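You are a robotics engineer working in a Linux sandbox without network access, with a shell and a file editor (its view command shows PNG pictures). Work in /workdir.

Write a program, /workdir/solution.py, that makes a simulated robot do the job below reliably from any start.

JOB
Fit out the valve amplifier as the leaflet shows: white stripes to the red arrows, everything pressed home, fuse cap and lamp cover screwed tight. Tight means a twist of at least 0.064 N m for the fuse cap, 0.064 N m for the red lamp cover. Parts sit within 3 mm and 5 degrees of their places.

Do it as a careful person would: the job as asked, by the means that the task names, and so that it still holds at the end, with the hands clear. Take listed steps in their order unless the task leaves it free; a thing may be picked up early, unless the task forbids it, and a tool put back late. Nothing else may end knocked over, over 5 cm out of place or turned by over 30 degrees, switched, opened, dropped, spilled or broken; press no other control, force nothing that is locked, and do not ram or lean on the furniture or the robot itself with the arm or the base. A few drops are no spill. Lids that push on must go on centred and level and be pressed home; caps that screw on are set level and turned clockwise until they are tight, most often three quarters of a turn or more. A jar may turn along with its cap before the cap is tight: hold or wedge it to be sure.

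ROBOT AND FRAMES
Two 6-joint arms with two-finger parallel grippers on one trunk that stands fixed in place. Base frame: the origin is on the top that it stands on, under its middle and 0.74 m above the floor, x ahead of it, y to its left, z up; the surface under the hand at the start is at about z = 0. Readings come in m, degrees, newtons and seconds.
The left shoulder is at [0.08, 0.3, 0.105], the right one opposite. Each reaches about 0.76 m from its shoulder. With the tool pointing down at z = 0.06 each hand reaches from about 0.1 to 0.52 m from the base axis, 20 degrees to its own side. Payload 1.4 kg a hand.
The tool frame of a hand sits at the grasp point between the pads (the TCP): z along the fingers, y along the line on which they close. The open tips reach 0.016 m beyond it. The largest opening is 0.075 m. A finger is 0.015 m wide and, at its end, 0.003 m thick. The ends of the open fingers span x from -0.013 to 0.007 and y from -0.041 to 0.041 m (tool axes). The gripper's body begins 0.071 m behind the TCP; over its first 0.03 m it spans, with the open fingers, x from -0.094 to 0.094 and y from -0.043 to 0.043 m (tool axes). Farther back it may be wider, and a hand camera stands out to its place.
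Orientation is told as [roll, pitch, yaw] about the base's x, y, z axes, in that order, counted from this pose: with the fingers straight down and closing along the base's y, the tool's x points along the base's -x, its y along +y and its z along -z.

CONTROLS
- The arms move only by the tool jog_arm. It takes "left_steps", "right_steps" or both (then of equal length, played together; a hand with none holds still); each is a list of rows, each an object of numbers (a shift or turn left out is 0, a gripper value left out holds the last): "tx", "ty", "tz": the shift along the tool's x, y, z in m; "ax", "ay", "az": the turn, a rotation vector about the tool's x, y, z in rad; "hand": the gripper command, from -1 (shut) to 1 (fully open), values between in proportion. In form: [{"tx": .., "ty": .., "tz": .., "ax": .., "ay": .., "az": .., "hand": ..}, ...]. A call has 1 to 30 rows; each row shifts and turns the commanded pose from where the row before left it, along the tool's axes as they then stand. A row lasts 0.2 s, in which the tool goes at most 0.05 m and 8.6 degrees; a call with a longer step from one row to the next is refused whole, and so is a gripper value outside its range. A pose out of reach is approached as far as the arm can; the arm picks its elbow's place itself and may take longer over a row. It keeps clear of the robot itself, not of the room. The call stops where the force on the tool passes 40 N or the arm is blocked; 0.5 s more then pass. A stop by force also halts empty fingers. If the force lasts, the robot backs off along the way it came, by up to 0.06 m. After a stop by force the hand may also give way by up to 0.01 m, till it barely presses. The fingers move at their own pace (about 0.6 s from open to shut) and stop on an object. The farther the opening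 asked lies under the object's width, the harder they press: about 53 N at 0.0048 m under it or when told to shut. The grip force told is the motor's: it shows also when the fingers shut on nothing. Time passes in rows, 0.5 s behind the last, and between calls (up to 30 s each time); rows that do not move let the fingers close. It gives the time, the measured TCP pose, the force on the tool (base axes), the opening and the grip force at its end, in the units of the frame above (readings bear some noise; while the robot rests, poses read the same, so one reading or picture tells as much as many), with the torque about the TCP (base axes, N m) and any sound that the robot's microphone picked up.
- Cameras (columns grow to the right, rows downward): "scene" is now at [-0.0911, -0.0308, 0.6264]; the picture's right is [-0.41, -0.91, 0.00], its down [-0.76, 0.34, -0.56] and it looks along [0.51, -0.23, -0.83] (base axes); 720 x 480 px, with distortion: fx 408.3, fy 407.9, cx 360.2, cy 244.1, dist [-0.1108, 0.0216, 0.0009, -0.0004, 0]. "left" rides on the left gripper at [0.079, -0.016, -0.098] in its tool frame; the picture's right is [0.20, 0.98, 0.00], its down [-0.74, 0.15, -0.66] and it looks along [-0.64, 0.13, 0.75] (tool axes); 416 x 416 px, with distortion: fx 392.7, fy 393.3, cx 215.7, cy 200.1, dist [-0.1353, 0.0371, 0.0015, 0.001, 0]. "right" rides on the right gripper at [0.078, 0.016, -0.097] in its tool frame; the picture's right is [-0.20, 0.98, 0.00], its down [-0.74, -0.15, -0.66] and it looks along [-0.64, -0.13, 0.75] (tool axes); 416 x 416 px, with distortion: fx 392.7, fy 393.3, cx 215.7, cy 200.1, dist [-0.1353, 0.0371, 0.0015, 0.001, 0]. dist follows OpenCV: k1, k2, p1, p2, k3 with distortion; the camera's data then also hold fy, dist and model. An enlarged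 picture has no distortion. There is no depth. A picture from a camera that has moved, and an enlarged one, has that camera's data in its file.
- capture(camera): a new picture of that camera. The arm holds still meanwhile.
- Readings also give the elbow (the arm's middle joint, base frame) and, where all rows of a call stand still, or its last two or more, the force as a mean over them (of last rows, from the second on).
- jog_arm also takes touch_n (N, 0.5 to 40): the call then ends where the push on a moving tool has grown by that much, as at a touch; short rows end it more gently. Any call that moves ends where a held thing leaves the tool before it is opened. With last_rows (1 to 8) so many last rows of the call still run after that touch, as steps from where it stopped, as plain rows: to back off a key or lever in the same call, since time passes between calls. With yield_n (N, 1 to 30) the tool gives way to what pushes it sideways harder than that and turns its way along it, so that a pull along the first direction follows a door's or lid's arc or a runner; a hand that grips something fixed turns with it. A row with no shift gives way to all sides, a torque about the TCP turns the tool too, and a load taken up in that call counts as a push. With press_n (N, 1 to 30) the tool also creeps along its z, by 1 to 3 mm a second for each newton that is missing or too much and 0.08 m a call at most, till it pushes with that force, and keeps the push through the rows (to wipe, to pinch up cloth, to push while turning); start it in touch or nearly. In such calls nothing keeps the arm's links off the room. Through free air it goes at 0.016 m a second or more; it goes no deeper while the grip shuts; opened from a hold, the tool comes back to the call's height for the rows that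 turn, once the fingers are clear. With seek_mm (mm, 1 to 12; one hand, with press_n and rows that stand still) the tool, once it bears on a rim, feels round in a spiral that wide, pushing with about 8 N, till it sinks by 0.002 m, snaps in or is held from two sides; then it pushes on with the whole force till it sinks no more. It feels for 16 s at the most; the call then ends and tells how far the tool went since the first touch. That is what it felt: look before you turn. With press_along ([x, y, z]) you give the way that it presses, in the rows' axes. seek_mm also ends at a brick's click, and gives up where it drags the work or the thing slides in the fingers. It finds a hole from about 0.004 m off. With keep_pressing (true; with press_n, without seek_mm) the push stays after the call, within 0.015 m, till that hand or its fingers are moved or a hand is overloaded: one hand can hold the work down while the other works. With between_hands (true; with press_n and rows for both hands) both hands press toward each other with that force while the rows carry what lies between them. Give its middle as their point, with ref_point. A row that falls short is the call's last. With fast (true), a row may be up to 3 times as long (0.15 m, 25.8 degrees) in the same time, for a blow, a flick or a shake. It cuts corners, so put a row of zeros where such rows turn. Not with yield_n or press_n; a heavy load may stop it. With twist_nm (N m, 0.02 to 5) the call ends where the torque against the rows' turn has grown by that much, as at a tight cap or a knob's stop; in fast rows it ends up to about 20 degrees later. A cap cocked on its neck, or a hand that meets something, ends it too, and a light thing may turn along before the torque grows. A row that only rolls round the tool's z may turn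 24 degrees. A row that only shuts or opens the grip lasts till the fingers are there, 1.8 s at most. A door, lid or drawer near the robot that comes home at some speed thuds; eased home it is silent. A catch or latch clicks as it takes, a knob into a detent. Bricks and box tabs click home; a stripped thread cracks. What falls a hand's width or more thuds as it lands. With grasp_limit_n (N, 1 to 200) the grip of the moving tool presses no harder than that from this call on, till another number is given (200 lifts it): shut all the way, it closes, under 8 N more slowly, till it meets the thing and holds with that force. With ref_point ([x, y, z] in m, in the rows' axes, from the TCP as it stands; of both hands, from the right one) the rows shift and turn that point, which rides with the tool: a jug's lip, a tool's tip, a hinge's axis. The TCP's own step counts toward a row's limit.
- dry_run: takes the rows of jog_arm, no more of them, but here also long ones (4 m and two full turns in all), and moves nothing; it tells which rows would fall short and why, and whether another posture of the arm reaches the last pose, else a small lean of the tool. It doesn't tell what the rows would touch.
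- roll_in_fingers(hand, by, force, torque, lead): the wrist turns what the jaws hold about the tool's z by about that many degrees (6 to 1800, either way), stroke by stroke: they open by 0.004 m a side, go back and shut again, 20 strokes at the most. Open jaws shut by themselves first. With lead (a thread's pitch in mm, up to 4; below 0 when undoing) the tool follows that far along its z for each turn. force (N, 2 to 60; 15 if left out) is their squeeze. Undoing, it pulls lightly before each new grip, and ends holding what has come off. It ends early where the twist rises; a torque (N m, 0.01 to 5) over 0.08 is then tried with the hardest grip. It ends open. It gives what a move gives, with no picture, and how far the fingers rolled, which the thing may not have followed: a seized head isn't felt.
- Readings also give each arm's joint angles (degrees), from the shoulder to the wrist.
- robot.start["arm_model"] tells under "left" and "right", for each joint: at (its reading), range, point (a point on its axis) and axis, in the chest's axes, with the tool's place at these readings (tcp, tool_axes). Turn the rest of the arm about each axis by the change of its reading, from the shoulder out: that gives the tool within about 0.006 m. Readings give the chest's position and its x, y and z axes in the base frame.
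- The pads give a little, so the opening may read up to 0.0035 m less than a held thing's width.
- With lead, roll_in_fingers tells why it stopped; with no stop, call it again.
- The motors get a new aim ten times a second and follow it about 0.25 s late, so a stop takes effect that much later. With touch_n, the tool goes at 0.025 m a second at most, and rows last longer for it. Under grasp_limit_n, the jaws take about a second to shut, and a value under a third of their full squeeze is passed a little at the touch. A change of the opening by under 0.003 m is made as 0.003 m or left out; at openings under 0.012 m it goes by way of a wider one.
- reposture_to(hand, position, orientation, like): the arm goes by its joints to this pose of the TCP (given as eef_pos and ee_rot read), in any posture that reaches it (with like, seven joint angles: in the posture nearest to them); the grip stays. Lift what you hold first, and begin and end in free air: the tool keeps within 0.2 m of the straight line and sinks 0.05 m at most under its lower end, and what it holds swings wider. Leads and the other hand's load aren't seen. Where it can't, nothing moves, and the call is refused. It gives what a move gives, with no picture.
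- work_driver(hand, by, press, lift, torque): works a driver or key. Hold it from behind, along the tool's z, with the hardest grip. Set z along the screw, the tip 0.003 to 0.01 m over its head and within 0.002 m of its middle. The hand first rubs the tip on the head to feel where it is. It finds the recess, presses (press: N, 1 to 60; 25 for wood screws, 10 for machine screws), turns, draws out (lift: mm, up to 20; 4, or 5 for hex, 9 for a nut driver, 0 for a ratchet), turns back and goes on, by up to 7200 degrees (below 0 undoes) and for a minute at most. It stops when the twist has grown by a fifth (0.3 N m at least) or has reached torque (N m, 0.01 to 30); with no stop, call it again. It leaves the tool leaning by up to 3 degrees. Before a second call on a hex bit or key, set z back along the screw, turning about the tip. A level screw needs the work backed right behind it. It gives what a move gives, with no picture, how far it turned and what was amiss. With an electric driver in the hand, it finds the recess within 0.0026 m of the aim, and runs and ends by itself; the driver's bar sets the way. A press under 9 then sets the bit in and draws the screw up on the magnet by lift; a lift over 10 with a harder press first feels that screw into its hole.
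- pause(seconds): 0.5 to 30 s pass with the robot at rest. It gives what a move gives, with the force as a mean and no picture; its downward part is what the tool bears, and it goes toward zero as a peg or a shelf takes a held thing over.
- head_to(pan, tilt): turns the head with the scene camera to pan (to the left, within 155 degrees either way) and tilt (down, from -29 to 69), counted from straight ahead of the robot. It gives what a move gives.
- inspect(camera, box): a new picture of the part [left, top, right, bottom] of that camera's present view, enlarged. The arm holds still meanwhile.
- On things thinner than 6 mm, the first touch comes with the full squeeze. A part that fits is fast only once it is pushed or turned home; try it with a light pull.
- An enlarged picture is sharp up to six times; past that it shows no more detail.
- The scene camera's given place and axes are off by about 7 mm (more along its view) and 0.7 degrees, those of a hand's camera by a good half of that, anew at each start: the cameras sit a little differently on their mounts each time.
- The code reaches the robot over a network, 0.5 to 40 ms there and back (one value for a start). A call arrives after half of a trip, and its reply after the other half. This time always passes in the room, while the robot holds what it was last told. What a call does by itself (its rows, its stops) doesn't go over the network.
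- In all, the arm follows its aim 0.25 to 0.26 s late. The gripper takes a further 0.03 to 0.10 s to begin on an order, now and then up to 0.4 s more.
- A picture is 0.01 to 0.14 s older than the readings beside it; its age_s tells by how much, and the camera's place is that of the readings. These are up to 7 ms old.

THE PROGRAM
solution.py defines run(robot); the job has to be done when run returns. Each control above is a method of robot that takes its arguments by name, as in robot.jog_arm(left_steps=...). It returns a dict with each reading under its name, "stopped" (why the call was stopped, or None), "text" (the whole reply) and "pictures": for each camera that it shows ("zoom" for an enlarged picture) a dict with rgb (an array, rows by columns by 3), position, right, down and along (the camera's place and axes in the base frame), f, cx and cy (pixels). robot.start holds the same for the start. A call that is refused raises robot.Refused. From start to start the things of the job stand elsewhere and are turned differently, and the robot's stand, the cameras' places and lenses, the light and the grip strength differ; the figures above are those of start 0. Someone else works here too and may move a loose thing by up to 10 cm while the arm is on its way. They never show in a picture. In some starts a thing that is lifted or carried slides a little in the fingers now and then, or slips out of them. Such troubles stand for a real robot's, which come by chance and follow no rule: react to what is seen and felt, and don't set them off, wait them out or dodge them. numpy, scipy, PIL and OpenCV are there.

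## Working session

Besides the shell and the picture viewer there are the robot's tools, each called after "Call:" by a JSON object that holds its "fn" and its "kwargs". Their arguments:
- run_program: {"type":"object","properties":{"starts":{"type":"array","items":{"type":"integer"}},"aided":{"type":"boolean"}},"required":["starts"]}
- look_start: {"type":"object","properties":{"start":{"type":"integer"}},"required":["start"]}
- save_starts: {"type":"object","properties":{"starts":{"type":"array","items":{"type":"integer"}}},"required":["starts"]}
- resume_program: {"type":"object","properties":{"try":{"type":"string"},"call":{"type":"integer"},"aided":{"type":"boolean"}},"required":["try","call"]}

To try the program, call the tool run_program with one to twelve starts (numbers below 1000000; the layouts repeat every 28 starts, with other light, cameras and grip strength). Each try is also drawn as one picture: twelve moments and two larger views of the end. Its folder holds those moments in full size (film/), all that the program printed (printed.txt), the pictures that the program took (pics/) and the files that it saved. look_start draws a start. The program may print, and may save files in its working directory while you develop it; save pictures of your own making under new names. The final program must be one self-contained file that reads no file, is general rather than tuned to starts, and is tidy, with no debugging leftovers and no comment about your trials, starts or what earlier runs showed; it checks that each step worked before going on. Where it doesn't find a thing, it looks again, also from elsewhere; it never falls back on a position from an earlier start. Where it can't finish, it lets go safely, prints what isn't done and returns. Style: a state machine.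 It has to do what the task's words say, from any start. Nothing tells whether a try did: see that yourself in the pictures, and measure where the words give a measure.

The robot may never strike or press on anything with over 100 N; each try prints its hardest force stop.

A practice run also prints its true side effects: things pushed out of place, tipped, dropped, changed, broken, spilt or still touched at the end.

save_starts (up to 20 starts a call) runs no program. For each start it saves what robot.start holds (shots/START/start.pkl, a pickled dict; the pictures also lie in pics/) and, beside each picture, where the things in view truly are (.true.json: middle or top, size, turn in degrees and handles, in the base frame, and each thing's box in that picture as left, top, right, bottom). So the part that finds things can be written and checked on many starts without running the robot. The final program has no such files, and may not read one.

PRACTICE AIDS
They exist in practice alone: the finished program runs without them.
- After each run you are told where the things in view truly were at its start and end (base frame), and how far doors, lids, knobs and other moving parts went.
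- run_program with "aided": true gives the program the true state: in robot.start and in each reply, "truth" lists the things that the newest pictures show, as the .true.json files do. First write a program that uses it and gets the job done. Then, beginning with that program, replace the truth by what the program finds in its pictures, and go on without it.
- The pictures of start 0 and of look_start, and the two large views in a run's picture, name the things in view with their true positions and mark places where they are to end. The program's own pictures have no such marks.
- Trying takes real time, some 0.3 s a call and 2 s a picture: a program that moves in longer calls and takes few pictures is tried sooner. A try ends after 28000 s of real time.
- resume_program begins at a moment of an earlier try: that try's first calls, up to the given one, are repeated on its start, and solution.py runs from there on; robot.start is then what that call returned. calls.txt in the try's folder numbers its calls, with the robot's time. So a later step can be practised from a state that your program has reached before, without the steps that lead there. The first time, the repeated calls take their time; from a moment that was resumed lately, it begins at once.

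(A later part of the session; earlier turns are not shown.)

```bash
cd /workdir; cat src/50_parts.py
```

```text
# ----------------------------------------------------------------------------
# The parts and the bench
# ----------------------------------------------------------------------------

@dataclass(eq=False)
class Kind:
    """A sort of part, round about its z, with the foot at z = 0. The tables are in mm.

    body:     (height, radius) along its outside
    look:     (height, radius, colour) along the surface that shows, each colour for the stretch up to there
    mark:     colour and height of the patch by which it is spotted
    holds:    the heights at which it can be pinched
    stripe:   the heights between which its white stripe lies
    """

    name: str
    count: int
    body: list
    look: list
    mark: tuple
    holds: tuple
    stripe: tuple = None

    def __post_init__(self):
        self.heights, self.radii = np.array(self.body).T * MM
        self.length, self.radius = self.heights[-1], self.radii.max()
        self.least = 0.42 if self.stripe else 0.5 if self.length > 0.05 else 0.55

    def radius_at(self, height):
        return np.interp(height, self.heights, self.radii)


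def valve(name, count, colour, base_top, glass, plates, holds):
    """A valve: pins, a striped base, and clear glass with grey plates and a silvered dome inside."""
    low, high, radius = plates
    top = glass[-1][0]
    look = [(2, 0, None), (2, 9.8, None), (14, 9.8, "grey" if colour == "black" else None), (14, 14, colour), (base_top, 14, colour),
            (base_top, 5, None), (low, 5, None), (low, radius, "grey"), (high, radius, "grey"), (high, 5, "grey"), (top - 9, 5, None),
            (top - 9, 10, None), (top - 4, 8, "grey"), (top - 2, 0, "grey"), (base_top, 14, None)]
    look += [(height, width - 0.4, "glass") for height, width in glass]
    return Kind(name, count, [(0, 10), (13.9, 10), (14, 14.2), (base_top, 14.2)] + glass, look, (colour, 24), holds,
                (17, base_top - 2))


TALL = valve("tall valve", 2, "black", 33, [(37, 16), (90, 16), (97, 12), (100, 5)], (43, 81, 10.5), (52, 66, 80))
RECTIFIER = valve("rectifier valve", 1, "red", 36, [(78, 19), (96, 13), (106, 12.5), (112, 5)], (47, 92, 9.5), (26, 76, 103))
SHORT = valve("short valve", 3, "brown", 33, [(35, 13.6), (67, 13.6), (73, 10), (76, 4)], (43, 58, 9.5), (25, 46, 58))
CAPACITOR = Kind("blue capacitor", 2, [(0, 10), (13.9, 10), (14, 14.2), (27.9, 14.2), (28, 17), (80, 17), (82, 15)],
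                 [(2, 0, None), (2, 9.8, None), (14, 9.8, None), (14, 14.2, "black"), (28, 14.2, "black"), (28, 16, "blue"),
                  (29, 17, "blue"), (80, 17, "blue"), (82, 15, "blue"), (82, 13.5, "blue"), (82, 0, "metal")], ("blue", 55),
                 (42, 56, 70), (16, 26))
SHIELD = Kind("valve shield", 3, [(0, 17.5), (68, 17.2), (70, 15.5)],
              [(68, 0, None), (68, 16.3, "grey"), (0, 16.5, "inside"), (0, 17.5, "steel"), (68, 17.2, "steel"), (70, 15.5, "steel"),
               (70, 7.5, "steel"), (70, 0, "inside")], ("pale", 35), (22, 40, 56))
KNOB = Kind("cream knob", 4, [(0, 11.5), (2.9, 11.5), (3, 9.6), (17, 8.3)],
            [(9, 0, None), (9, 3, None), (0, 3, None), (0, 11.5, "cream"), (3, 11.5, "cream"), (3, 9.6, "cream"),
             (16, 8.4, "cream"), (17, 7.6, "cream"), (17, 0, "cream")], ("cream", 10), (9, 12))
COVER = Kind("red lamp cover", 1, [(0, 10), (10, 10), (14, 8.3), (19, 7.8), (23, 5.3), (25, 1)],
             [(20, 0, None), (20, 7, "dark"), (0, 7, "dark"), (0, 9.8, "red"), (10, 9.6, "red"), (14, 8.2, "red"),
              (19, 7.7, "red"), (22, 6.2, "red"), (24, 3.8, "red"), (25, 0, "red")], ("red", 12), (7, 16))
CAP = Kind("fuse cap", 1, [(0, 10), (18, 10)],
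           [(15, 0, None), (15, 7, "black"), (0, 7, "black"), (0, 9.7, "black"), (16, 9.5, "black"), (18, 8, "black"), (18, 0, "black")],
           ("black", 9), (9, 13))
BULB = Kind("pilot bulb", 1, [(0, 4.3), (12, 4.3), (22, 4.6), (26, 2)],
            [(0, 0, None), (0, 4.3, "brass"), (12, 4.3, "brass"), (14, 4.6, "cream"), (22, 4.6, "cream"), (24.8, 3.2, "cream"),
             (26, 0, "cream")], ("cream", 20), (19,))
FUSE = Kind("white fuse", 1, [(0, 3), (32, 3)],
            [(0, 0, None), (0, 3.1, "grey"), (6, 3.1, "grey"), (6, 2.9, None), (26, 2.9, "pale"), (26, 3.1, None), (32, 3.1, "grey"),
             (32, 0, "grey")], ("pale", 22), (27,))
KINDS = [CAPACITOR, SHORT, RECTIFIER, COVER, KNOB, SHIELD, BULB, TALL, CAP, FUSE]

FUSE_IN_STAND = Kind("fuse in its stand", 1, [(0, 9), (12, 9), (12.1, 3), (32, 3)],
                     [(0, 9, None), (12, 9, "dark"), (12, 4, "dark"), (12, 2.9, None), (26, 2.9, "pale"), (26, 3.1, None),
                      (32, 3.1, "grey"), (32, 0, "grey")], None, ())
FUSE_POST = Kind("fuse holder", 1, [(0, 9.5), (24, 6.6)],
                 [(0, 9.5, None), (17.5, 9.5, "black"), (17.5, 6.6, "black"), (23, 6.6, None), (24, 6.2, "steel"), (24, 3.5, "steel"),
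                  (24, 0, "black")], None, ())
LAMP_POST = Kind("lamp holder", 1, [(0, 9.5), (12, 6.5)],
                 [(0, 9.5, None), (6, 9.5, "steel"), (6, 6.5, "steel"), (12, 6.5, "steel"), (12, 0, "steel")], None, ())
SOCKET = Kind("valve socket", 8, [(0, 15.8), (3.5, 15.8)], [], None, ())
SHAFT = Kind("knob shaft", 4, [(0, 5.5), (13, 3)], [], None, ())

STRIPE_ANGLES = np.arange(180) * 2 * DEG


def resting_frame(foot, axis):
    """A frame for a part that has just been found: the raised stripe of a lying valve is mostly to one side."""
    return along_axis(axis, foot, (-1, 0, 0) if abs(axis[2]) > 0.8 else np.cross(UP, axis))


@dataclass(eq=False)
class Part:
    """A part; the x of its frame points to where its stripe is or most likely is."""

    kind: Kind
    frame: np.ndarray
    quality: float = 0.0
    fitted: bool = False
    oriented: bool = False
    examined: bool = False
    handled: bool = False
    safe: bool = False
    setbacks: int = 0
    shunned: list = field(default_factory=list)
    stripe_seen: bool = False
    no_stripe: np.ndarray = field(default_factory=lambda: np.zeros(len(STRIPE_ANGLES), bool))

    def point(self, height):
        return self.frame[:3, 3] + np.multiply.outer(height, self.frame[:3, 2])

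    @property
    def middle(self):
        return self.point(self.kind.length / 2)

    @property
    def stands(self):
        return abs(self.frame[2, 2]) > 0.8

    def move_to(self, foot, axis):
        """Takes a new pose and keeps the spin, unless the part is turned end for end."""
        if axis @ self.frame[:3, 2] > 0:
            self.frame = along_axis(axis, foot, self.frame[:3, 0])
        else:
            self.frame, self.stripe_seen, self.no_stripe = resting_frame(foot, axis), False, np.zeros_like(self.no_stripe)

    @property
    def sure(self):
        return self.handled or self.quality > self.kind.least

    @property
    def in_rack(self):
        return bool(self.kind.stripe) and self.stands and abs(self.frame[2, 3] - RACK_FOOT) < 0.006

    @property
    def in_stand(self):
        return self.kind is FUSE and self.stands and abs(self.frame[2, 3] - TRAY_TOP) < 0.003

    def dislike(self, side, joints):
        """A cost for postures near those in which something has gone wrong with this part."""
        return sum(2.5 * np.exp(-(sweep(joints, bad) / 3) ** 2) for arm, bad in self.shunned if arm == side)

    def corners(self):
        return np.concatenate([solid.corners() for solid in self.solids()])

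    def solids(self):
        kind = self.kind
        if kind.stripe:
            return [cylinder(self.frame, 0.0142, 0.002, 0.04), cylinder(self.frame, kind.radius, 0.028, kind.length)]
        return [cylinder(self.frame, kind.radius, 0, kind.length)]

    def spheres(self):
        """Spheres (x, y, z, radius) that fill the part, in its own frame."""
        kind, spheres = self.kind, []
        ball = min(kind.radius / 2, 0.006)
        for height in np.linspace(ball, kind.length - ball, 2 + int(kind.length / 0.022)):
            out = max(kind.radius_at(height) - ball, 0)
            spheres += [(out * x, out * y, height, ball) for x, y, _ in circle(6)]
        return np.array(spheres)


FUSE_HOLDER, LAMP_HOLDER = (-0.0637, -0.086), (-0.0637, -0.148)
RACK_HALF, RACK_TOP, RACK_FOOT = (0.124, 0.062), 0.022, 0.008
RACK_HOLES = [(x, y) for x in (-0.093, -0.031, 0.031, 0.093) for y in (-0.031, 0.031)]
TRAY_HALF, TRAY_TOP = (0.124, 0.07), 0.008
FUSE_STANDS, STAND_TOP = [(-0.092, 0.04), (-0.092, -0.006)], 0.02
LEAFLET_LEAN, LEAFLET_HEIGHT, LEAFLET_HALF = 30 * DEG, 0.305, 0.21
MAT = (-0.405, -0.5), (0.375, 0.55)


def on_mat(chassis, points, border=0.0):
    flat = apply(inverse(chassis), points)[..., :2]
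    return np.all((flat > np.add(MAT[0], border)) & (flat < np.subtract(MAT[1], border)), -1)


class Bench:
    """The chassis, what stands round it, and the parts that are known."""

    def __init__(self, chassis):
        self.chassis, self.parts = chassis, []
        self.rack, self.tray = chassis @ flat_pose(0.02, 0.288, 0), chassis @ flat_pose(0.02, -0.3, 0)
        self.leaflet = chassis @ flat_pose(0.18, -0.002, 0)

    def move_chassis(self, chassis):
        """Takes a better pose of the chassis, and with it of what is so far only known by it."""
        change, self.chassis = chassis @ inverse(self.chassis), chassis
        self.rack, self.tray, self.leaflet = change @ self.rack, change @ self.tray, change @ self.leaflet

    def fixtures(self):
        """What both hides things and stands in the way."""
        chassis = self.chassis
        sheet = self.leaflet @ pose(axis_turn(1, LEAFLET_LEAN))
        return trunk_solids() + [
            box(chassis, (-0.091, -0.192, -0.1), (0.099, 0.188, DECK_Z)),
            box(chassis, (0.042, -0.181, 0), (0.087, -0.093, 0.124)), box(chassis, (0.042, 0.131, 0), (0.091, 0.184, 0.105)),
            cylinder(chassis, 0.0095, 0, 0.075, FUSE_HOLDER), cylinder(chassis, 0.0066, 0, 0.081, FUSE_HOLDER),
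            cylinder(chassis, 0.0095, 0, 0.0625, LAMP_HOLDER), cylinder(chassis, 0.0066, 0, 0.069, LAMP_HOLDER),
            box(self.rack, (-RACK_HALF[0], -RACK_HALF[1], -0.1), (*RACK_HALF, RACK_TOP)),
            box(self.tray, (-TRAY_HALF[0], -TRAY_HALF[1], -0.1), (*TRAY_HALF, TRAY_TOP)),
            box(sheet, (0, -LEAFLET_HALF, 0), (0.004, LEAFLET_HALF, LEAFLET_HEIGHT)),
            cylinder(chassis, 0.095, -0.1, 0.03, (0.095, 0.505))]

    def obstacles(self, without=()):
        chassis = self.chassis
        room = [box(chassis, (-1, MAT[0][1] - 0.2, 0), (1, MAT[0][1] - 0.005, 1.5)), box(chassis, (MAT[1][0], -1, 0), (0.6, 1.5, 1.5)),
                box(self.leaflet, (0.06, -LEAFLET_HALF, 0), (0.2, LEAFLET_HALF, 0.1)),
                box(chassis, (0.1, 0.68, 0), (0.4, 1.2, 0.28)), cylinder(chassis, 0.06, 0, 0.075, (0.095, 0.505))]
        room += [cylinder(chassis, 0.003, 0, 0.069, shaft) for shaft in SHAFTS]
        room += [cylinder(self.tray, 0.009, 0, STAND_TOP, stand) for stand in FUSE_STANDS]
        return self.fixtures() + room + [solid for part in self.parts if part not in without for solid in part.solids()]

    def missing(self, kind):
        return kind.count - sum(part.kind is kind and part.sure for part in self.parts)

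    def loose(self, kind=None):
        return [part for part in self.parts if not part.fitted and kind in (None, part.kind)]

    def ground(self, sight, pixels):
        """Where the rays of these pixels meet the rack, the tray or the mat."""
        places = sight.picture.on_level(pixels, 0.001)
        for frame, half, top in ((self.tray, TRAY_HALF, TRAY_TOP), (self.rack, RACK_HALF, RACK_TOP)):
            above = sight.picture.on_level(pixels, top + 0.001)
            inside = [np.all(abs(apply(inverse(frame), points)[:, :2]) < np.add(half, 0.002), 1) for points in (above, places)]
            places = np.where(np.any(inside, 0)[:, None], above, places)
        return places

    def ground_cells(self):
        """Points just above all the open ground."""
        cells = apply(self.chassis, level_grid(*np.transpose(MAT), 0.008, 0.015).reshape(-1, 3))
        cells[:, 2] += np.where(self.on_rack(cells), RACK_TOP, TRAY_TOP * (self.off_tray(cells) == 0))
        return cells[(gaps(self.fixtures(), cells[:, None], 0.005, floor=False) > 0) & (self.chance_of_parts(cells) > 0)]

    def chance_of_parts(self, points):
        """How likely a part is to be at these places: within an arm's reach, and hardly behind the leaflet."""
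        reach = np.min([np.linalg.norm(points - arm_root(side), axis=1) for side in SIDES], 0)
        x, y, _ = apply(inverse(self.leaflet), points).T
        chance = (reach < 0.72) * on_mat(self.chassis, points, 0.015) * np.interp(points[:, 0], (0.03, 0.12), (0.0, 1.0))
        return chance * np.where((x > 0) & (abs(y) < LEAFLET_HALF), 0.1, 1.0)

    def off_tray(self, points):
        """How far points lie beside the tray."""
        return np.linalg.norm(np.maximum(abs(apply(inverse(self.tray), points)[..., :2]) - TRAY_HALF, 0), axis=-1)

    def on_rack(self, points):
        return np.all(abs(apply(inverse(self.rack), points)[..., :2]) < RACK_HALF, -1)

    def hole_near(self, point):
        """The bottom of the rack's nearest hole."""
        holes = apply(self.rack, np.insert(RACK_HOLES, 2, RACK_FOOT, axis=1))
        return holes[np.argmin(np.linalg.norm(holes - point, axis=1))]

    def stood(self, kind, place, upright=True):
        """The foot and axis of a part that stands at that place."""
        if self.on_rack(place):
            ground = RACK_FOOT if kind.stripe else RACK_TOP
        else:
            ground = TRAY_TOP if self.off_tray(place) == 0 else 0.0
        return np.array([*place[:2], ground if upright else ground + kind.length]), UP if upright else -UP

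    def rested(self, kind, middle, axis):
        """The foot and axis with which a part rests that is about so."""
        return self.stood(kind, middle, axis[2] > 0) if abs(axis[2]) > 0.8 else self.laid(kind, middle, heading(axis))

    def laid(self, kind, middles, headings):
        """Feet and axes of a part that has come to lie at these places, on the mat, the tray or both."""
        level = np.stack([np.cos(headings), np.sin(headings), 0 * headings], -1)
        along = np.union1d(kind.heights, np.linspace(0, kind.length, 9)) - kind.length / 2
        radii = kind.radius_at(along + kind.length / 2)
        beside = self.off_tray(middles[..., None, :] + along[:, None] * level[..., None, :])
        least = np.maximum(radii, np.where(beside < radii, TRAY_TOP + np.sqrt(np.maximum(radii ** 2 - beside ** 2, 0)), 0))
        rises = np.arange(-12, 12.1, 1.0) * DEG
        middle_z = (least[..., None, :] - rises[:, None] * along).max(-1)
        rise = rises[np.argmin(middle_z + 1e-4 * abs(rises), -1)]
        axes = unit(level + rise[..., None] * UP)
        return middles * (1, 1, 0) + middle_z.min(-1)[..., None] * UP - axes * kind.length / 2, axes


@dataclass(eq=False)
class Seat:
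    """A place on the chassis, in the leaflet's step.

    A part's foot meets it at the rim, finds its way in from as far off as the play, and is home at the level,
    under that push (N). The camera sees both best when the foot is as high as the view over the rim.
    Where there is a slide, the part is slid in aslant from so far off; it is below zero if the part has the hole.
    """

    step: int
    kind: Kind
    place: tuple
    level: float
    rim: float
    play: float
    push: float
    view: float = 0.012
    holder: Kind = None
    slide: float = 0.0
    part: Part = None
    done: bool = False
    setbacks: int = 0

    @property
    def lift(self):
        return self.rim - self.level + self.view

    def frame(self, chassis):
        return chassis @ flat_pose(*self.place, np.pi, self.level)


def leaflet_seats():
    sockets = [(2, TALL, BACK_SOCKETS[0]), (2, TALL, BACK_SOCKETS[1]), (2, RECTIFIER, BACK_SOCKETS[2])]
    sockets += [(3, CAPACITOR, place) for place in FRONT_SOCKETS[3:]] + [(4, SHORT, place) for place in FRONT_SOCKETS[:3]]
    seats = [Seat(step, kind, place, 0.045, SOCKET_Z, 0.002, 26, holder=SOCKET) for step, kind, place in sockets]
    seats += [Seat(5, SHIELD, place, 0.057, 0.045 + SHORT.length, 0.002, 20) for place in FRONT_SOCKETS[:3]]
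    seats += [Seat(6, FUSE, FUSE_HOLDER, 0.063, 0.081, 0.0005, 5, 0.018, FUSE_POST, 0.0022),
              Seat(6, BULB, LAMP_HOLDER, 0.057, 0.069, 0.0007, 5, 0.022, LAMP_POST, 0.0022),
              Seat(7, CAP, FUSE_HOLDER, 0.078, 0.09, 0.0007, 4, 0.018, FUSE_POST),
              Seat(7, COVER, LAMP_HOLDER, 0.066, 0.083, 0.0007, 4, 0.018, LAMP_POST)]
    return seats + [Seat(8, KNOB, place, 0.059, 0.0685, 0.001, 20, holder=SHAFT, slide=-0.0022) for place in SHAFTS]
```

```bash
cd /workdir; cat src/70_plan.py
```

```text
# ----------------------------------------------------------------------------
# Planning how a part gets to its seat, by way of rests where it is gripped anew
# ----------------------------------------------------------------------------

PARK = np.array([0, -45, 100, 20, 90, 0]) * DEG
SPINS = 24
SPIN_STEP = 2 * np.pi / SPINS
LEANS = np.array([0] + [sign * lean for lean in (8, 16, 24, 32, 40, 45, 50, 55, 60, 68, 79, 90, 105, 120) for sign in (1, -1)]) * DEG
FINGER_ROOM, LEAST_GAP, LEAST_MARGIN, HOVER = 0.005, 0.003, 3 * DEG, 0.035
HOPELESS, ARC_STEP = 20.0, 8 * DEG
DECK_RESTS = [(-0.066, -0.045), (0.03, 0.155), (0.0, -0.168)]
RACK_RESTS = [(-0.062, 0.0), (0.062, 0.0)]
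TRAY_RESTS = [(x, y) for x in (-0.045, 0.02, 0.085) for y in (-0.04, 0.04)]


@functools.cache
def grasps_of(kind):
    """The ways to hold a part: for each the side, the opening and the tool's pose in the part's frame.

    The fingers close across the axis. With no lean they point down along it; the hand's camera is on the x side.
    """
    heights, solids, grasps = np.linspace(0, kind.length, 100), Part(kind, pose()).solids(), []
    for height, lean in itertools.product(np.array(kind.holds) * MM, LEANS):
        bite = np.clip(kind.radius_at(height) - 0.006, 0.002, 0.006)
        tool = pose(axis_turn(1, lean) @ np.diag([1, -1, -1]), (0, 0, height)) @ pose(place=(0, 0, bite - TIP_Z))
        x, _, z = apply(inverse(tool), heights[:, None] * UP).T
        radius = kind.radius_at(heights[(z < TIP_Z) & (z > -0.04) & (x < FINGER_EDGE_X) & (x > finger_back(z))]).max()
        for side in SIDES:
            palm = hand_spheres(side, 0)
            palm = palm[palm[:, 2] < -0.06]
            if radius < kind.radius_at(height) + 0.0012 and gaps(solids, apply(tool, palm[:, :3]), palm[:, 3], floor=False) > 0.006:
                grasps.append((side, 2 * (kind.radius + FINGER_ROOM), tool))
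    return grasps


def margins(calibration, side, joints):
    return joint_margin(joints - calibration.joint_errors(side, np.zeros(6)))


def empty_hand(side, opening, solids):
    """A router for the open hand while the other arm is parked."""
    return Router(side, solids + idle_arm(other_side(side), PARK), hand_spheres(side, opening))


def room_for(calibration, router, tools):
    """The gap round the arm at tool poses; -1 where it does not reach."""
    joints = joints_for(router.side, tools)
    good = margins(calibration, router.side, joints) > LEAST_MARGIN / 2
    room = np.full(good.shape, -1.0)
    room[good] = router.gaps(joints[good])
    return room


def way_off(calibration, router, tool, length):
    """The shift by which the tool best gets clear from a pose, and the least gap on that way."""
    back, inward = -tool[:3, 2], unit((arm_root(router.side) - tool[:3, 3]) * (1, 1, 0))
    ways = length * unit(np.array([back, back + 0.5 * UP, back + 2 * UP, UP, UP + 0.5 * inward, back + UP + inward, back + 0.5 * inward]))
    shares = np.array([0.15, 0.4, 0.7, 1.0])
    room = room_for(calibration, router, shifted(tool, ways[:, None] * shares[:, None]))
    best = np.argmax(np.minimum(room, 0.002 + 0.01 * shares).sum(1) + 3 * np.minimum(room.min(1), 0.003) - 0.0002 * np.arange(len(ways)))
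    return ways[best], room[best].min()


def way_from(calibration, bench, part, side, opening, tool):
    """The same for the open hand, so far that it is well clear of the part."""
    router, hand = empty_hand(side, opening, bench.obstacles([part]) + part.solids()), hand_spheres(side, opening)
    for length in (HOVER, 0.05, 0.065, 0.08):
        way, room = way_off(calibration, router, tool, length)
        if room < -0.5 or gaps(part.solids(), apply(shifted(tool, way), hand[:, :3]), hand[:, 3], floor=False) > 0.009:
            break
    return way, room


@dataclass(eq=False)
class Rest:
    """A pose in which a part may be, but for its spin, and how far it has to be lifted from there."""

    frame: np.ndarray
    lift: float = 0.02
    cost: float = 0.0


class Hole(Rest):
    """A rest in the rack, which a valve finds as it does a seat."""

    rim, play, slide = RACK_TOP - 0.002, 0.0008, 0.0065


@dataclass
class Pick:
    """How a part is taken: the open hand comes to the tool pose from that pose shifted by the way."""

    cost: float
    side: str
    opening: float
    tool: np.ndarray
    way: np.ndarray


def rest_of(part):
    """The rest in which a part is, and its spin there."""
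    if part.stands:
        return Rest(part.frame, 0.02 + 0.012 * (part.in_rack or part.in_stand)), 0
    frame = along_axis(part.frame[:3, 2], part.frame[:3, 3])
    return Rest(frame), round(heading((inverse(frame) @ part.frame)[:3, 0]) / SPIN_STEP)


def free_rests(bench, part, solids):
    """Places where a part can be put down: lying on the mat, standing on something flat, or in the rack."""
    kind, spots = part.kind, level_grid((0.1, 0.56), (-0.8, 0.7), 0.0, 0.025).reshape(-1, 3)
    spots = spots[on_mat(bench.chassis, spots, 0.08)]
    room = np.min([gaps(solids, spots[:, None] + height * UP, 0.0, floor=False) for height in (0.003, 0.03)], 0)
    reach = np.min([abs(np.linalg.norm(spots - arm_root(side) * (1, 1, 0), axis=1) - 0.3) for side in SIDES], 0)
    merit, rests = np.where((room > min(kind.length / 2 + 0.012, FAR - 0.001)) & (reach < 0.2), room - 0.1 * reach, -np.inf), []
    for _ in range(14):
        spot = spots[np.argmax(merit)]
        if np.isinf(merit.max()):
            break
        merit[np.linalg.norm(spots - spot, axis=1) < 0.08] = -np.inf
        feet, axes = bench.laid(kind, np.tile(spot, (12, 1)), heading(circle(12)))
        rests += [Rest(along_axis(axis, foot), cost=0.2) for foot, axis in zip(feet, axes)]
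        if kind.radius > 0.004 and not kind.stripe:
            rests.append(Rest(pose(place=spot), cost=0.1))
    raised = [Hole(bench.rack @ flat_pose(*hole, 0, RACK_FOOT), 0.032, 0.3) for hole in RACK_HOLES if kind.stripe]
    for frame, top, places in ((bench.chassis, DECK_Z, DECK_RESTS), (bench.rack, RACK_TOP, RACK_RESTS), (bench.tray, TRAY_TOP, TRAY_RESTS)):
        raised += [Rest(frame @ flat_pose(*place, 0, top), cost=0.3) for place in places if 0.006 < kind.radius < 0.012]
    above = [rest.frame[:3, 3] + (rest.lift - 0.02 + kind.radius + 0.012) * UP for rest in raised]
    return rests + list(itertools.compress(raised, gaps(solids, np.reshape(above, (-1, 1, 3)), kind.radius, floor=False) > 0.006))


def crowding(gap):
    return 0.8 * np.clip(1.3 - gap / 0.01, 0, 1) ** 2 + 0.15 * np.clip(1 - gap / 0.03, 0, 1)


class Reaches:
    """All the ways in which an arm can hold a part at some rests; the fields are arrays of equal length."""

    def __init__(self, calibration, solids, part, rests, grasps, slant=0.15):
        frames, lifts = np.reshape([rest.frame for rest in rests], (-1, 4, 4)), np.array([rest.lift for rest in rests])
        holds = spun(np.arange(SPINS) * SPIN_STEP)[:, None] @ np.array([tool for _, _, tool in grasps])
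        upward = np.einsum("ri,sgij->rsgj", frames[:, 2, :3], holds[..., :3, 1:3])
        level = (upward[..., 1] < -0.45) & (abs(upward[..., 0]) < slant)
        cameras = np.array([tool @ calibration.mount(side) for side, _, tool in grasps])[:, :3, 3]
        end_on, rows = (abs(unit(cameras - UP * part.kind.length / 2)[:, 2]) > 0.89) & (part.kind.length > 0.05), []
        for side, opening in sorted({grasp[:2] for grasp in grasps}):
            rest, spin, grasp = np.nonzero(level & [grasp[:2] == (side, opening) for grasp in grasps])
            tools = frames[rest] @ holds[spin, grasp]
            joints, above = (joints_for(side, shifted(tools, share * lifts[rest, None] * UP)) for share in (0, 1))
            margin = np.minimum(margins(calibration, side, joints), margins(calibration, side, above))
            good, router = np.flatnonzero(margin > LEAST_MARGIN), empty_hand(side, opening, solids)
            for batch in np.array_split(good, 1 + len(good) // 400):
                gap = router.gaps(joints[batch])
                cost = crowding(gap) + 0.2 * np.clip(1 - margin[batch] / (15 * DEG), 0, 1) + 0.25 * (1 + tools[batch, 2, 2])
                cost += abs(tools[batch, 2, 1]) + 0.3 * end_on[grasp[batch]] + part.dislike(side, joints[batch])
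                rows.append(np.column_stack([rest[batch], spin[batch], grasp[batch], cost, joints[batch]])[gap > LEAST_GAP])
        table = np.concatenate(rows)
        self.rest, self.spin, self.grasp = table[:, :3].T.astype(int)
        self.cost, self.joints = table[:, 3], table[:, 4:]

    def least(self, rows, count, values):
        """For each row and spin, the least of these ways' costs added to a table's values at the opposite spin."""
        best = np.full((count, SPINS), np.inf)
        np.minimum.at(best, rows, self.cost[:, None] + np.take_along_axis(values, (self.spin[:, None] - np.arange(SPINS)) % SPINS, 1))
        return best


def detour(posture, joints):
    """The cost of getting from where the arm is; it makes a new plan keep to the last one."""
    return 0.3 * np.tanh(sweep(posture, joints) / 8)


class TightSpot:
    """The search for some hold on a part that is too far away or too close to other things for the plain ones.

    A hold is given by the tool's three angles, the height on the part, how far the fingertips pass
    its axis, where across the pads that lies, and how much the way in is steeper than the tool.
    """

    def __init__(self, calibration, solids, part, side, posture):
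        self.calibration, self.part, self.side, self.posture = calibration, part, side, posture
        kind, self.router = part.kind, empty_hand(side, 0.0, solids)
        self.low = np.array([-75 * DEG, -60 * DEG, -np.pi, 0.018 if kind.stripe else 0.003, 0.0015, -0.01, 0.0])
        self.high = np.array([75 * DEG, 60 * DEG, np.pi, kind.length - 0.004, 0.008, 0.004, 1.5])
        heights = np.union1d(kind.heights, np.linspace(0, kind.length, 9))[:, None, None]
        self.skin = apply(part.frame, (heights * UP + kind.radius_at(heights) * circle(12)).reshape(-1, 3))
        self.shut = hand_spheres(side, 0.0)
        self.parting = hand_spheres(side, 1.0) - self.shut

    def holds(self, values):
        """Tool poses, openings and ways in."""
        pitch, slant, roll, height, bite, across, steeper = np.clip(values, self.low, self.high).T
        turn = axis_turn(2, heading(self.part.middle - arm_root(self.side))) @ axis_turn(1, pitch) @ axis_turn(0, slant)
        pad = np.column_stack([np.maximum(across, finger_back(TIP_Z - bite) + 0.003), 0 * bite, TIP_Z - bite])
        tools = pose(turn @ axis_turn(2, roll) @ TOOL_DOWN, self.part.point(height)) @ pose(place=-pad)
        x, y, z = np.moveaxis(apply(inverse(tools), self.skin), -1, 0)
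        between = (z < TIP_Z + 0.006) & (x < FINGER_EDGE_X + 0.006) & (x > finger_back(z) - 0.006)
        half = np.maximum(np.where(between, abs(y), 0).max(1), self.part.kind.radius_at(height))
        return tools, 2 * (half + 0.0035), HOVER * unit(steeper[:, None] * UP - tools[:, :3, 2])

    def rate(self, values):
        """How good holds are, and their least gaps."""
        tools, openings, ways = self.holds(values)
        skew = np.arcsin(np.minimum(abs(tools[:, :3, 1] @ self.part.frame[:3, 2]), 1))
        path = joints_for(self.side, shifted(tools, np.array([0, 0.5, 1])[:, None, None] * ways))
        good = (margins(self.calibration, self.side, path).min(0) > LEAST_MARGIN) & (openings < FULL_OPENING)
        good &= (skew < 25 * DEG) | (self.part.kind.length < 0.03)
        palm, room = self.shut[self.shut[:, 2] < -0.06], np.full(len(values), -1.0)
        if good.any():
            self.router.on_tool = self.shut + self.parting * openings[good, None, None]
            room[good] = np.min([self.router.gaps(joints[good]) for joints in path]
                                + [gaps(self.part.solids(), apply(tools[good], palm[:, :3]), palm[:, 3], floor=False)], 0)
        merit = np.minimum(room, 0.007) + 0.8 * np.clip(values[:, 4], 0, 0.005) - 0.007 * np.minimum(skew, 100 * DEG - skew)
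        bother = 0.01 * detour(self.posture, path[2]) + 0.003 * self.part.dislike(self.side, path[0])
        lean = np.arccos(np.clip(-tools[:, :3, 2] @ self.part.frame[:3, 2], -1, 1))
        if self.part.kind.length < 0.05:
            bother += 0.004 * np.clip(lean - 50 * DEG, 0, 50 * DEG) + 0.1 * abs(values[:, 3] - self.part.kind.holds[-1] * MM)
        return merit - np.nan_to_num(bother) - 0.002 * abs(tools[:, 2, 1]), room

    def picks(self):
        """Some good holds that differ from one another."""
        values = np.random.default_rng(0).uniform(self.low, self.high, (6000, len(self.low)))
        merits, found = self.rate(values)[0], []
        spread = (self.high - self.low) * (0.06, 0.06, 0.025, 0.15, 0.2, 0.2, 0.2)
        while len(found) < 6 and merits.max() > -0.5:
            seed = values[np.argmax(merits)]
            merits[np.linalg.norm(values[:, :3] - seed[:3], axis=1) < 0.5] = -1
            found.append(seed + climb(lambda offsets, _: self.rate(seed + offsets)[0], spread, 8, 64))
        holds = zip(*self.rate(np.array(found)), *self.holds(np.array(found))) if found else ()
        return [Pick(HOPELESS / 2 - 100 * merit, self.side, opening, tool, way) for merit, room, tool, opening, way in holds if room > 0.0005]


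class Plan:
    """What it costs to bring a part to one of some seats, from each rest and each grasp, at each spin of its stripe.

    Rests keep clear of the later solids, which are those of the parts still to be seated.
    """

    def __init__(self, calibration, bench, part, seats, later):
        self.calibration, self.bench, self.part, self.seats, self.later = calibration, bench, part, seats, later
        kind, solids = part.kind, bench.obstacles([part]) + later
        self.grasps = grasps_of(kind)
        self.rests = free_rests(bench, part, solids)
        between = Reaches(calibration, solids, part, self.rests, self.grasps)
        self.to_seat = np.full((len(self.grasps), SPINS), np.inf)
        ways = self.seat_ways(self.grasps)
        np.minimum.at(self.to_seat, (ways.grasp, ways.spin), ways.cost)
        if not kind.stripe:
            self.to_seat[:] = self.to_seat.min(1, keepdims=True)
        self.by_rest = np.full(self.to_seat.shape, np.inf)
        for _ in range(4):
            onward = between.least(between.rest, len(self.rests), np.minimum(self.to_seat, self.by_rest)[between.grasp])
            self.from_rest = np.minimum(onward, HOPELESS) + np.array([1 + rest.cost for rest in self.rests])[:, None]
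            self.by_rest = between.least(between.grasp, len(self.grasps), self.from_rest[between.rest])

    def seat_ways(self, grasps):
        kind = self.part.kind
        rests = [Rest(seat.frame(self.bench.chassis), seat.lift) for seat in self.seats]
        ways = Reaches(self.calibration, self.bench.obstacles([self.part]), self.part, rests, grasps)
        lean = np.array([np.arctan2(-tool[0, 2], -tool[2, 2]) for _, _, tool in grasps])[ways.grasp]
        ways.cost += (1.5 if kind.length > 0.05 else 4.0) * (abs(lean - 12 * DEG) / (45 * DEG)) ** 2
        foot = apply(inverse(np.array([tool @ self.calibration.mount(side) for side, _, tool in grasps])), [(0, 0, -self.seats[0].view)])[:, 0]
        ways.cost += 6 * np.maximum(-foot[:, 1] / foot[:, 2] - 0.36, 0)[ways.grasp]
        if kind.stripe:
            turn = abs(wrap(ways.spin * SPIN_STEP))
            ways.cost += np.where((turn < 50 * DEG) & (lean > -20 * DEG), 0.3 * turn, np.inf)
        return ways

    def pick(self, may_seat, rig):
        """How the part is best taken from where it is, with the arms as they stand; or None."""
        rest, spin = rest_of(self.part)
        solids, postures = self.bench.obstacles([self.part]), {side: rig.joints(side) for side in SIDES}
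        ways = Reaches(self.calibration, solids, self.part, [rest], self.grasps, 0.3)
        onward = np.minimum(self.to_seat, self.by_rest) if may_seat else self.by_rest
        now = np.array([postures[side] for side, _, _ in self.grasps])[ways.grasp]
        costs = ways.cost + onward[ways.grasp, (ways.spin - spin) % SPINS] + detour(now, ways.joints)
        for index in np.argsort(costs)[:min(25, np.sum(costs < HOPELESS))]:
            side, opening, _ = self.grasps[ways.grasp[index]]
            tool = tool_pose(side, ways.joints[index])
            way, room = way_from(self.calibration, self.bench, self.part, side, opening, tool)
            if room > 0.002 and rig.would_reach(side, tool):
                return Pick(costs[index], side, opening, tool, way)
        picks = [pick for side in SIDES for pick in TightSpot(self.calibration, solids, self.part, side, postures[side]).picks()]
        return next((pick for pick in sorted(picks, key=lambda pick: pick.cost) if rig.would_reach(pick.side, pick.tool)), None)

    def puts(self, side, opening, grip, may_seat, may_rack):
        """The seats and rests for a part that is held so, best first, each with the part's pose there."""
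        spin = heading(inverse(grip)[:3, 1]) + np.pi / 2
        whole, choices = round(spin / SPIN_STEP), []
        if may_seat:
            turn = whole * SPIN_STEP if self.part.kind.stripe else spin
            ways = self.seat_ways([(side, opening, spun(-turn) @ inverse(grip))])
            costs = np.where((ways.spin == whole % SPINS) | (not self.part.kind.stripe), ways.cost, np.inf)
            choices += [(cost, self.seats[rest], self.seats[rest].frame(self.bench.chassis) @ spun(at * SPIN_STEP - turn))
                        for cost, rest, at in zip(costs, ways.rest, ways.spin)]
        solids = self.bench.obstacles([self.part])
        router = empty_hand(side, opening, solids)
        for rests, later in ((self.rests, self.later), (self.rests, []), (self.tipped_rests(), [])):
            ways = Reaches(self.calibration, solids + later, self.part, rests, [(side, opening, spun(-spin) @ inverse(grip))], 0.75)
            costs = ways.cost + (self.from_rest[ways.rest, (ways.spin - whole) % SPINS] if rests is self.rests else 0)
            choices += [(cost, rests[rest], rests[rest].frame @ spun(at * SPIN_STEP - spin))
                        for cost, rest, at in zip(costs, ways.rest, ways.spin) if may_rack or not isinstance(rests[rest], Hole)]
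            for cost, place, frame in sorted((choice for choice in choices if np.isfinite(choice[0])), key=lambda choice: choice[0])[:40]:
                column = shifted(frame @ inverse(grip), np.linspace(0, place.lift, 5)[:, None] * UP)
                if room_for(self.calibration, router, column).min() > 0.001:
                    yield place, frame
            choices = []

    def tipped_rests(self):
        """Poses on the mat from which the part falls over into a rest, for a hold that allows nothing better."""
        rests = []
        for rest, tip in itertools.product(self.rests, (-50 * DEG, -25 * DEG, 25 * DEG, 50 * DEG)):
            if abs(rest.frame[2, 2]) < 0.8 and (abs(tip) < 30 * DEG or self.part.kind.length < 0.05):
                frame = rest.frame @ pose(axis_turn(1, tip))
                middle = apply(rest.frame, UP * self.part.kind.length / 2) - apply(frame, UP * self.part.kind.length / 2)
                rests.append(Rest(shifted(frame, np.append(middle[:2], 0.0015 - Part(self.part.kind, frame).corners()[:, 2].min()))))
        return rests


def turning_hold(calibration, bench, part):
    """The hold on a cap in which it can be turned farthest, and the tool's poses clockwise from there; or None."""
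    spins, holds = -np.arange(0, 2 * np.pi - 0.01, ARC_STEP), []
    for side, opening, grasp in grasps_of(part.kind):
        tools = pose(place=part.frame[:3, 3]) @ spun(spins) @ grasp
        room = room_for(calibration, empty_hand(side, opening, bench.obstacles([part])), tools)
        joints = joints_for(side, tools)
        free = (room > 0.004) & (sweep(joints, np.roll(joints, 1, 0)) < 3) & (grasp[2, 2] < -0.6)
        for first in np.flatnonzero(free):
            arc = (first + np.arange(min(np.argmin(np.roll(free, -first)), 20))) % len(spins)
            if len(arc) > 3:
                cost = 20 / len(arc) + crowding(room[arc].min()) + 3 * (1 + grasp[2, 2]) + part.dislike(side, joints[first])
                holds.append((cost, side, opening, tools[arc]))
    for cost, side, opening, tools in sorted(holds, key=lambda hold: hold[0])[:25]:
        way, room = way_from(calibration, bench, part, side, opening, tools[0])
        if room > 0.002:
            return Pick(cost, side, opening, tools[0], way), tools
    return None
```

```bash
cd /workdir; cat src/80_eyes.py
```

```text
# ----------------------------------------------------------------------------
# Moving the arms about, and looking
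# ----------------------------------------------------------------------------

class Arms:
    """Moves one arm at a time among all that is known, with the other one parked."""

    def __init__(self, rig, bench):
        self.rig, self.bench = rig, bench
        self.side, self.held, self.grip = "right", None, None
        self.unexplored = [box(bench.chassis, (-0.2, -0.6, -0.1), (0.5, 0.6, 0.11))]

    def router(self, side, opening):
        on_tool, other = hand_spheres(side, opening), other_side(side)
        if self.held and side == self.side:
            spheres = self.held.spheres()
            on_tool = np.vstack([on_tool, np.column_stack([apply(self.grip, spheres[:, :3]), spheres[:, 3]])])
        return Router(side, self.bench.obstacles([self.held]) + self.unexplored + idle_arm(other, self.rig.joints(other)), on_tool)

    def move(self, side, goal, opening=None):
        router = self.router(side, min(self.rig.width(side), opening or FULL_OPENING))
        self.rig.jog(side, router.rows(router.route(self.rig.joints(side), goal)), opening, fast=True)
        self.rig.relax(side)

    def park(self, side):
        if sweep(self.rig.joints(side), PARK) > 1:
            self.move(side, PARK)

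    def park_both(self):
        for side in (self.side, other_side(self.side)):
            self.park(side)

    def can_reach(self, goal):
        try:
            self.router(self.side, self.rig.width(self.side)).route(self.rig.joints(self.side), goal)
        except Trouble:
            return False
        return True

    def travel(self, side, goal, opening=None):
        self.park(other_side(side))
        self.side = side
        self.move(side, goal, opening)

    def follow(self):
        """Brings the held part's pose up to date; returns the tool's."""
        tool = self.rig.tool(self.side)
        self.held.frame = tool @ self.grip
        return tool

    def views(self, side, point, distances):
        """Postures in which the hand's camera looks at a point from clear air, and its poses there."""
        swing, slope, roll, distance = (grid.ravel() for grid in np.meshgrid(
            heading(circle(18)), np.array([5, 20, 35, 48]) * DEG, heading(circle(18)), distances))
        turns = axis_turn(2, swing) @ axis_turn(1, slope) @ axis_turn(2, roll) @ TOOL_DOWN
        cameras = pose(turns, point + distance[:, None] * (0.12 * turns[..., 1] - turns[..., 2]))
        joints = joints_for(side, cameras @ inverse(self.rig.calibration.mount(side)))
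        good = np.flatnonzero(joint_margin(joints) > 6 * DEG)
        good = good[empty_hand(side, FULL_OPENING, self.bench.obstacles() + self.unexplored).gaps(joints[good]) > 0.025]
        return joints[good], cameras[good]


class Eyes:
    """Keeps the bench and the calibration up to date from pictures."""

    def __init__(self, rig, bench, arms):
        self.rig, self.bench, self.arms = rig, bench, arms
        self.gains = {camera: np.ones(3) for camera in rig.lenses}
        self.unseen = np.zeros((0, 3))

    def screens(self, camera, without=(), fixtures=None):
        rig, solids = self.rig, list(self.bench.fixtures() if fixtures is None else fixtures)
        solids += [solid for part in self.bench.parts if part.sure and part not in without for solid in part.solids()]
        solids += [solid for side in SIDES if side != camera for solid in arm_solids(side, rig.joints(side))]
        fingers = [corners for side in SIDES for corners in finger_corners(rig.tool(side), rig.width(side))]
        return Screens([solid.corners() for solid in solids] + fingers)

    def sight(self, picture, without=(), fixtures=None):
        screens = self.screens(picture.camera, without, fixtures)
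        gains = white_balance(picture, self.bench.chassis, screens)
        if gains is not None:
            self.gains[picture.camera] = gains
        return Sight(picture, self.gains[picture.camera], screens)

    def register(self, picture, reach):
        """Takes in the marks of the chassis that a picture shows; returns how many."""
        return self.rig.calibration.take_in(picture, self.screens(picture.camera), reach)

    # Calibrating

    def calibrate(self):
        rig, bench = self.rig, self.bench
        rig.turn_head(bench.chassis[:3, 3])
        corners = apply(bench.chassis, [(x, y, DECK_Z) for x in (-0.09, 0.09) for y in (-0.17, 0.17)])
        if not self.register(rig.look_closely("scene", corners), 0.025):
            raise Trouble("the chassis does not show clearly")
        for side in SIDES:
            bench.move_chassis(rig.calibration.chassis)
            self.calibrate_arm(side)
        rig.calibration.fix_chassis()
        bench.move_chassis(rig.calibration.chassis)

    def calibrate_arm(self, side):
        """Looks at the chassis in postures that differ as much as they can."""
        rig, used, pictures, good = self.rig, [], [], 0
        for y in (0.1, -0.1, 0.05, -0.05, 0.0, 0.1, -0.1, 0.05, -0.05):
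            joints, cameras = self.arms.views(side, apply(self.bench.chassis, (0, y + 0.03 * SIDES[side], DECK_Z)), (0.22, 0.28, 0.36))
            if len(joints) and good < 5:
                novelty = np.min([np.minimum(abs(joints - before)[:, 3:], 50 * DEG).sum(1) for before in used], 0) if used else 0
                best = np.argmin(8 * cameras[:, 2, 3] + 4 * cameras[:, 2, 2] + sweep(joints, rig.joints(side)) / 10 - novelty / (30 * DEG))
                used.append(joints[best])
                self.arms.travel(side, joints[best], FULL_OPENING)
                pictures.append(rig.look(side))
                good += self.register(pictures[-1], 0.025) > 0
        self.arms.park(side)
        rig.calibration.take_in_fingertips(pictures + [rig.look(side)], rig.width(side))
        if good < 2:
            raise Trouble(f"the {side} hand's camera does not find the chassis")

    # Finding parts

    def survey(self):
        """Goes over the whole mat with the head's camera."""
        rig, bench, wide, tiles = self.rig, self.bench, [], []
        for y in np.arange(-0.39, 0.6, 0.225):
            wide.append(rig.turn_head(apply(bench.chassis, (0, y, 0))))
            for x in (-0.23, 0, 0.24):
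                tile = rig.look_closely("scene", apply(bench.chassis, [(x + u, y + v, 0.02) for u in (-0.12, 0.12) for v in (-0.113, 0.113)]), 0.05)
                if tile:
                    self.register(tile, 0.012)
                    tiles.append(tile)
        rig.calibration.head_moved()
        for picture in wide + tiles:
            rig.calibration.locate(picture)
        sights = [self.sight(picture, fixtures=bench.fixtures()[:-4]) for picture in wide + tiles]
        bench.rack = fit_outline(sights, bench.rack, board_outline(RACK_HALF, RACK_TOP), "wood")
        bench.tray = fit_outline(sights, bench.tray, board_outline(TRAY_HALF, TRAY_TOP), "wood")
        bench.leaflet = fit_outline(sights, bench.leaflet, leaflet_outline, "pale")
        sights, screens = sights[len(wide):], self.screens("scene")
        for sight in sights:
            sight.screens = screens
        bench.rack = max((fit_rack(sight, bench.rack, 0.008) for sight in sights), key=lambda fit: fit[1])[0]
        self.arms.unexplored, self.unseen = [], bench.ground_cells()
        self.take_stock(sights)

    def take_stock(self, sights):
        """Adds the missing parts that show to the bench, in the place of doubtful ones, and strikes off the ground that was seen."""
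        bench = self.bench
        bench.parts = [part for part in bench.parts if part.sure or not any(sight.sees(part.middle) for sight in sights)]
        fuse = find_fuse(sights, bench) if bench.missing(FUSE) else None
        bench.parts += [fuse] if fuse else []
        kinds = KINDS
        while kinds:
            found = [part for part in find_parts(sights, bench, [kind for kind in kinds if bench.missing(kind) > 0])
                     if not any(overlap(part, other) or overlap(other, part) for other in bench.parts)]
            bench.parts += found
            kinds = [kind for kind in KINDS if any(part.kind is kind and part.sure for part in found)]
        ranked = sorted(bench.parts, key=lambda part: -part.quality - part.fitted)
        bench.parts = [part for kind in KINDS for part in [part for part in ranked if part.kind is kind][:kind.count]]
        for sight in sights:
            pixels = sight.picture.project(self.unseen)
            bare = (sight.share(pixels, COLOURS.index("ground")) > 0.6) | (sight.picture.camera != "scene")
            self.unseen = self.unseen[~(bare & sight.picture.holds(pixels, 25) & sight.sees(self.unseen))]

    def review(self, picture, chosen=None):
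        """Measures the loose parts that a hand's picture shows whole, gives up those that are gone, and takes in new ones."""
        sight = self.sight(picture)
        for part in self.bench.loose():
            sight.screens = self.screens(picture.camera, [part])
            whole = sight.sees(part.corners() + 0.002 * UP).mean() > 0.8 and picture.scale_at(part.middle) < 0.0009
            if part is chosen or whole and not part.examined and not part.in_rack:
                met = refit(sight, self.bench, part)
                part.quality = max(met, part.quality)
                if met < DOUBTFUL * part.kind.least:
                    self.give_up(part)
        sight.screens = self.screens(picture.camera)
        self.take_stock([sight])

    def give_up(self, part):
        """Strikes a part off the bench and marks the ground round it to be searched."""
        self.bench.parts.remove(part)
        cells = self.bench.ground_cells()
        far = np.linalg.norm(self.unseen - part.middle, axis=1) >= 0.13
        self.unseen = np.vstack([self.unseen[far], cells[np.linalg.norm(cells - part.middle, axis=1) < 0.13]])

    def search(self):
        """Looks with a hand's camera at the likeliest ground not yet seen; returns whether there was any."""
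        rig, bench = self.rig, self.bench
        sure = [solid for part in bench.parts if part.sure for solid in part.solids()]
        while len(self.unseen):
            weights = bench.chance_of_parts(self.unseen) * (gaps(sure, self.unseen[:, None], 0.006, floor=False) > 0)
            for part in bench.parts:
                weights += (not part.sure) * 5 * (np.linalg.norm(self.unseen - part.middle, axis=1) < 0.025)
            apart = np.linalg.norm(self.unseen[:, None] - self.unseen, axis=-1)
            centre = np.argmax((apart < 0.07) @ weights)
            if weights[apart[centre] < 0.07].sum() < 2:
                break
            target, near, choices = self.unseen[centre], apart[centre] < 0.16, []
            screens = Screens([solid.corners() for solid in bench.fixtures() + sure])
            for side in SIDES:
                joints, cameras = self.arms.views(side, target, (0.24, 0.32))
                effort = sweep(joints, rig.joints(side)) / 60 + 0.1 * (side != self.arms.side)
                for index in np.argsort(effort + cameras[:, 2, 2])[:120:2]:
                    pixels = rig.lenses[side].project(self.unseen[near], cameras[index])
                    shows = rig.lenses[side].holds(pixels, 30) & (pixels[:, 1] < 280) & ~screens.hide(cameras[index, :3, 3], self.unseen[near])
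                    choices.append((weights[near] @ shows * np.exp(-effort[index]), side, joints[index]))
            gain, side, joints = max(choices, key=lambda choice: choice[0], default=(0, None, None))
            if gain > 1:
                self.arms.travel(side, joints, FULL_OPENING)
                picture = rig.look(side)
                self.register(picture, 0.008)
                self.review(picture)
                self.unseen = self.unseen[np.linalg.norm(self.unseen - target, axis=1) > 0.02]
                return True
            self.unseen = self.unseen[apart[centre] > 0.04]
        return False

    # Looking at one part

    def look_with_hand(self):
        picture = self.rig.look(self.arms.side)
        self.register(picture, 0.008)
        return picture

    def examine(self, part):
        """Measures a part from a clear view of its side, and of its end if that tells which way round it is."""
        rig, choices = self.rig, []
        screens, slant = Screens([solid.corners() for solid in self.bench.obstacles([part])]), 0.6 if part.kind is SHIELD else 0.0
        for side, distances in itertools.product(SIDES, ((0.2, 0.26), (0.33, 0.4))):
            joints, cameras = self.arms.views(side, part.middle, distances)
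            facing = unit(cameras[:, :3, 3] - part.middle) @ part.frame[:3, 2]
            costs = sweep(joints, rig.joints(side)) / 15 + (side != self.arms.side) + 4 * np.maximum(abs(abs(facing) - slant), 0.3 - slant / 3)
            for index in np.argsort(costs)[:40]:
                hidden = screens.hide(cameras[index, :3, 3], part.corners() + 0.002 * UP).mean()
                choices.append((costs[index] + 10 * hidden + 15 * distances[0], side, joints[index]))
        if choices:
            _, side, joints = sorted(choices, key=lambda choice: choice[0])[min(7 * part.setbacks, len(choices) - 1)]
            self.arms.travel(side, joints, FULL_OPENING)
            self.review(self.look_with_hand(), part)
        if part not in self.bench.parts:
            raise Trouble(f"no {part.kind.name} shows where it was expected")
        part.examined = True

    def check(self, part):
        """Measures a part once more from just short of the hold on it."""
        bench, picture = self.bench, self.look_with_hand()
        sight = self.sight(picture, [part])
        if part.in_rack:
            bench.rack = fit_rack(sight, bench.rack, 0.008)[0]
        met = refit(sight, bench, part, 0.002)
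        if met < DOUBTFUL * part.kind.least:
            part.examined = False
            raise Trouble(f"the {part.kind.name} does not show from above the hold")
        foot, axis = bench.rested(part.kind, part.middle, part.frame[:3, 2])
        if met > part.kind.least:
            part.frame = self.rig.calibration.take_in_level(picture, part.middle, foot[2] + axis[2] * part.kind.length / 2) @ part.frame

    def look_in_hand(self, target=None, level=None):
        """Measures how the part sits between the fingers, with its foot on the level if that is known.

        Returns the sight, which also takes in the target.
        """
        arms, rig, part = self.arms, self.rig, self.arms.held
        arms.follow()
        picture = self.look_with_hand()
        tool = arms.follow()
        if part.kind.length < 0.05:
            picture = rig.look_closely(arms.side, np.vstack([part.corners()] + ([] if target is None else [target])), 0.008) or picture
        sight = self.sight(picture, [part])
        if fit_held(sight, part, tool) < 0.5 * part.kind.least:
            raise Mistaken(f"what the fingers hold does not look like the {part.kind.name}")
        if level is not None:
            ray = part.frame[:3, 3] - sight.eye
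            part.frame = shifted(part.frame, ray * np.clip((level - part.frame[2, 3]) / ray[2], -0.015, 0.015))
        if part.kind.stripe:
            find_stripe(sight, part)
        arms.grip = inverse(tool) @ part.frame
        sight.screens = self.screens(arms.side, fixtures=[])
        return sight

    def find_holder(self, sight, kind, place):
        """Where the foot of a holder on the deck shows."""
        frame, met = fit_edges(sight, kind, pose(place=place), place, 0.0018 * np.eye(6)[:2])
        return frame[:3, 3] if met > DOUBTFUL * kind.least else place

    def find_seated(self, part):
        """The pose of a part in its seat as the hand's camera shows it from close by, or None where no such part shows."""
        rig, picture = self.rig, self.look_with_hand()
        if part.kind.length < 0.05:
            picture = rig.look_closely(self.arms.side, part.corners(), 0.015) or picture
        sight = self.sight(picture, [part])
        moves = np.diag([0.001, 0.001, 0.002, 2 * DEG, 2 * DEG, 0])
        frame, met = fit_near(sight, part.kind, part.frame, part.frame[:3, 3], moves, np.outer((-3, -1.5, 2, 4), np.eye(6)[2]))
        return frame if met > DOUBTFUL * part.kind.least else None
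```

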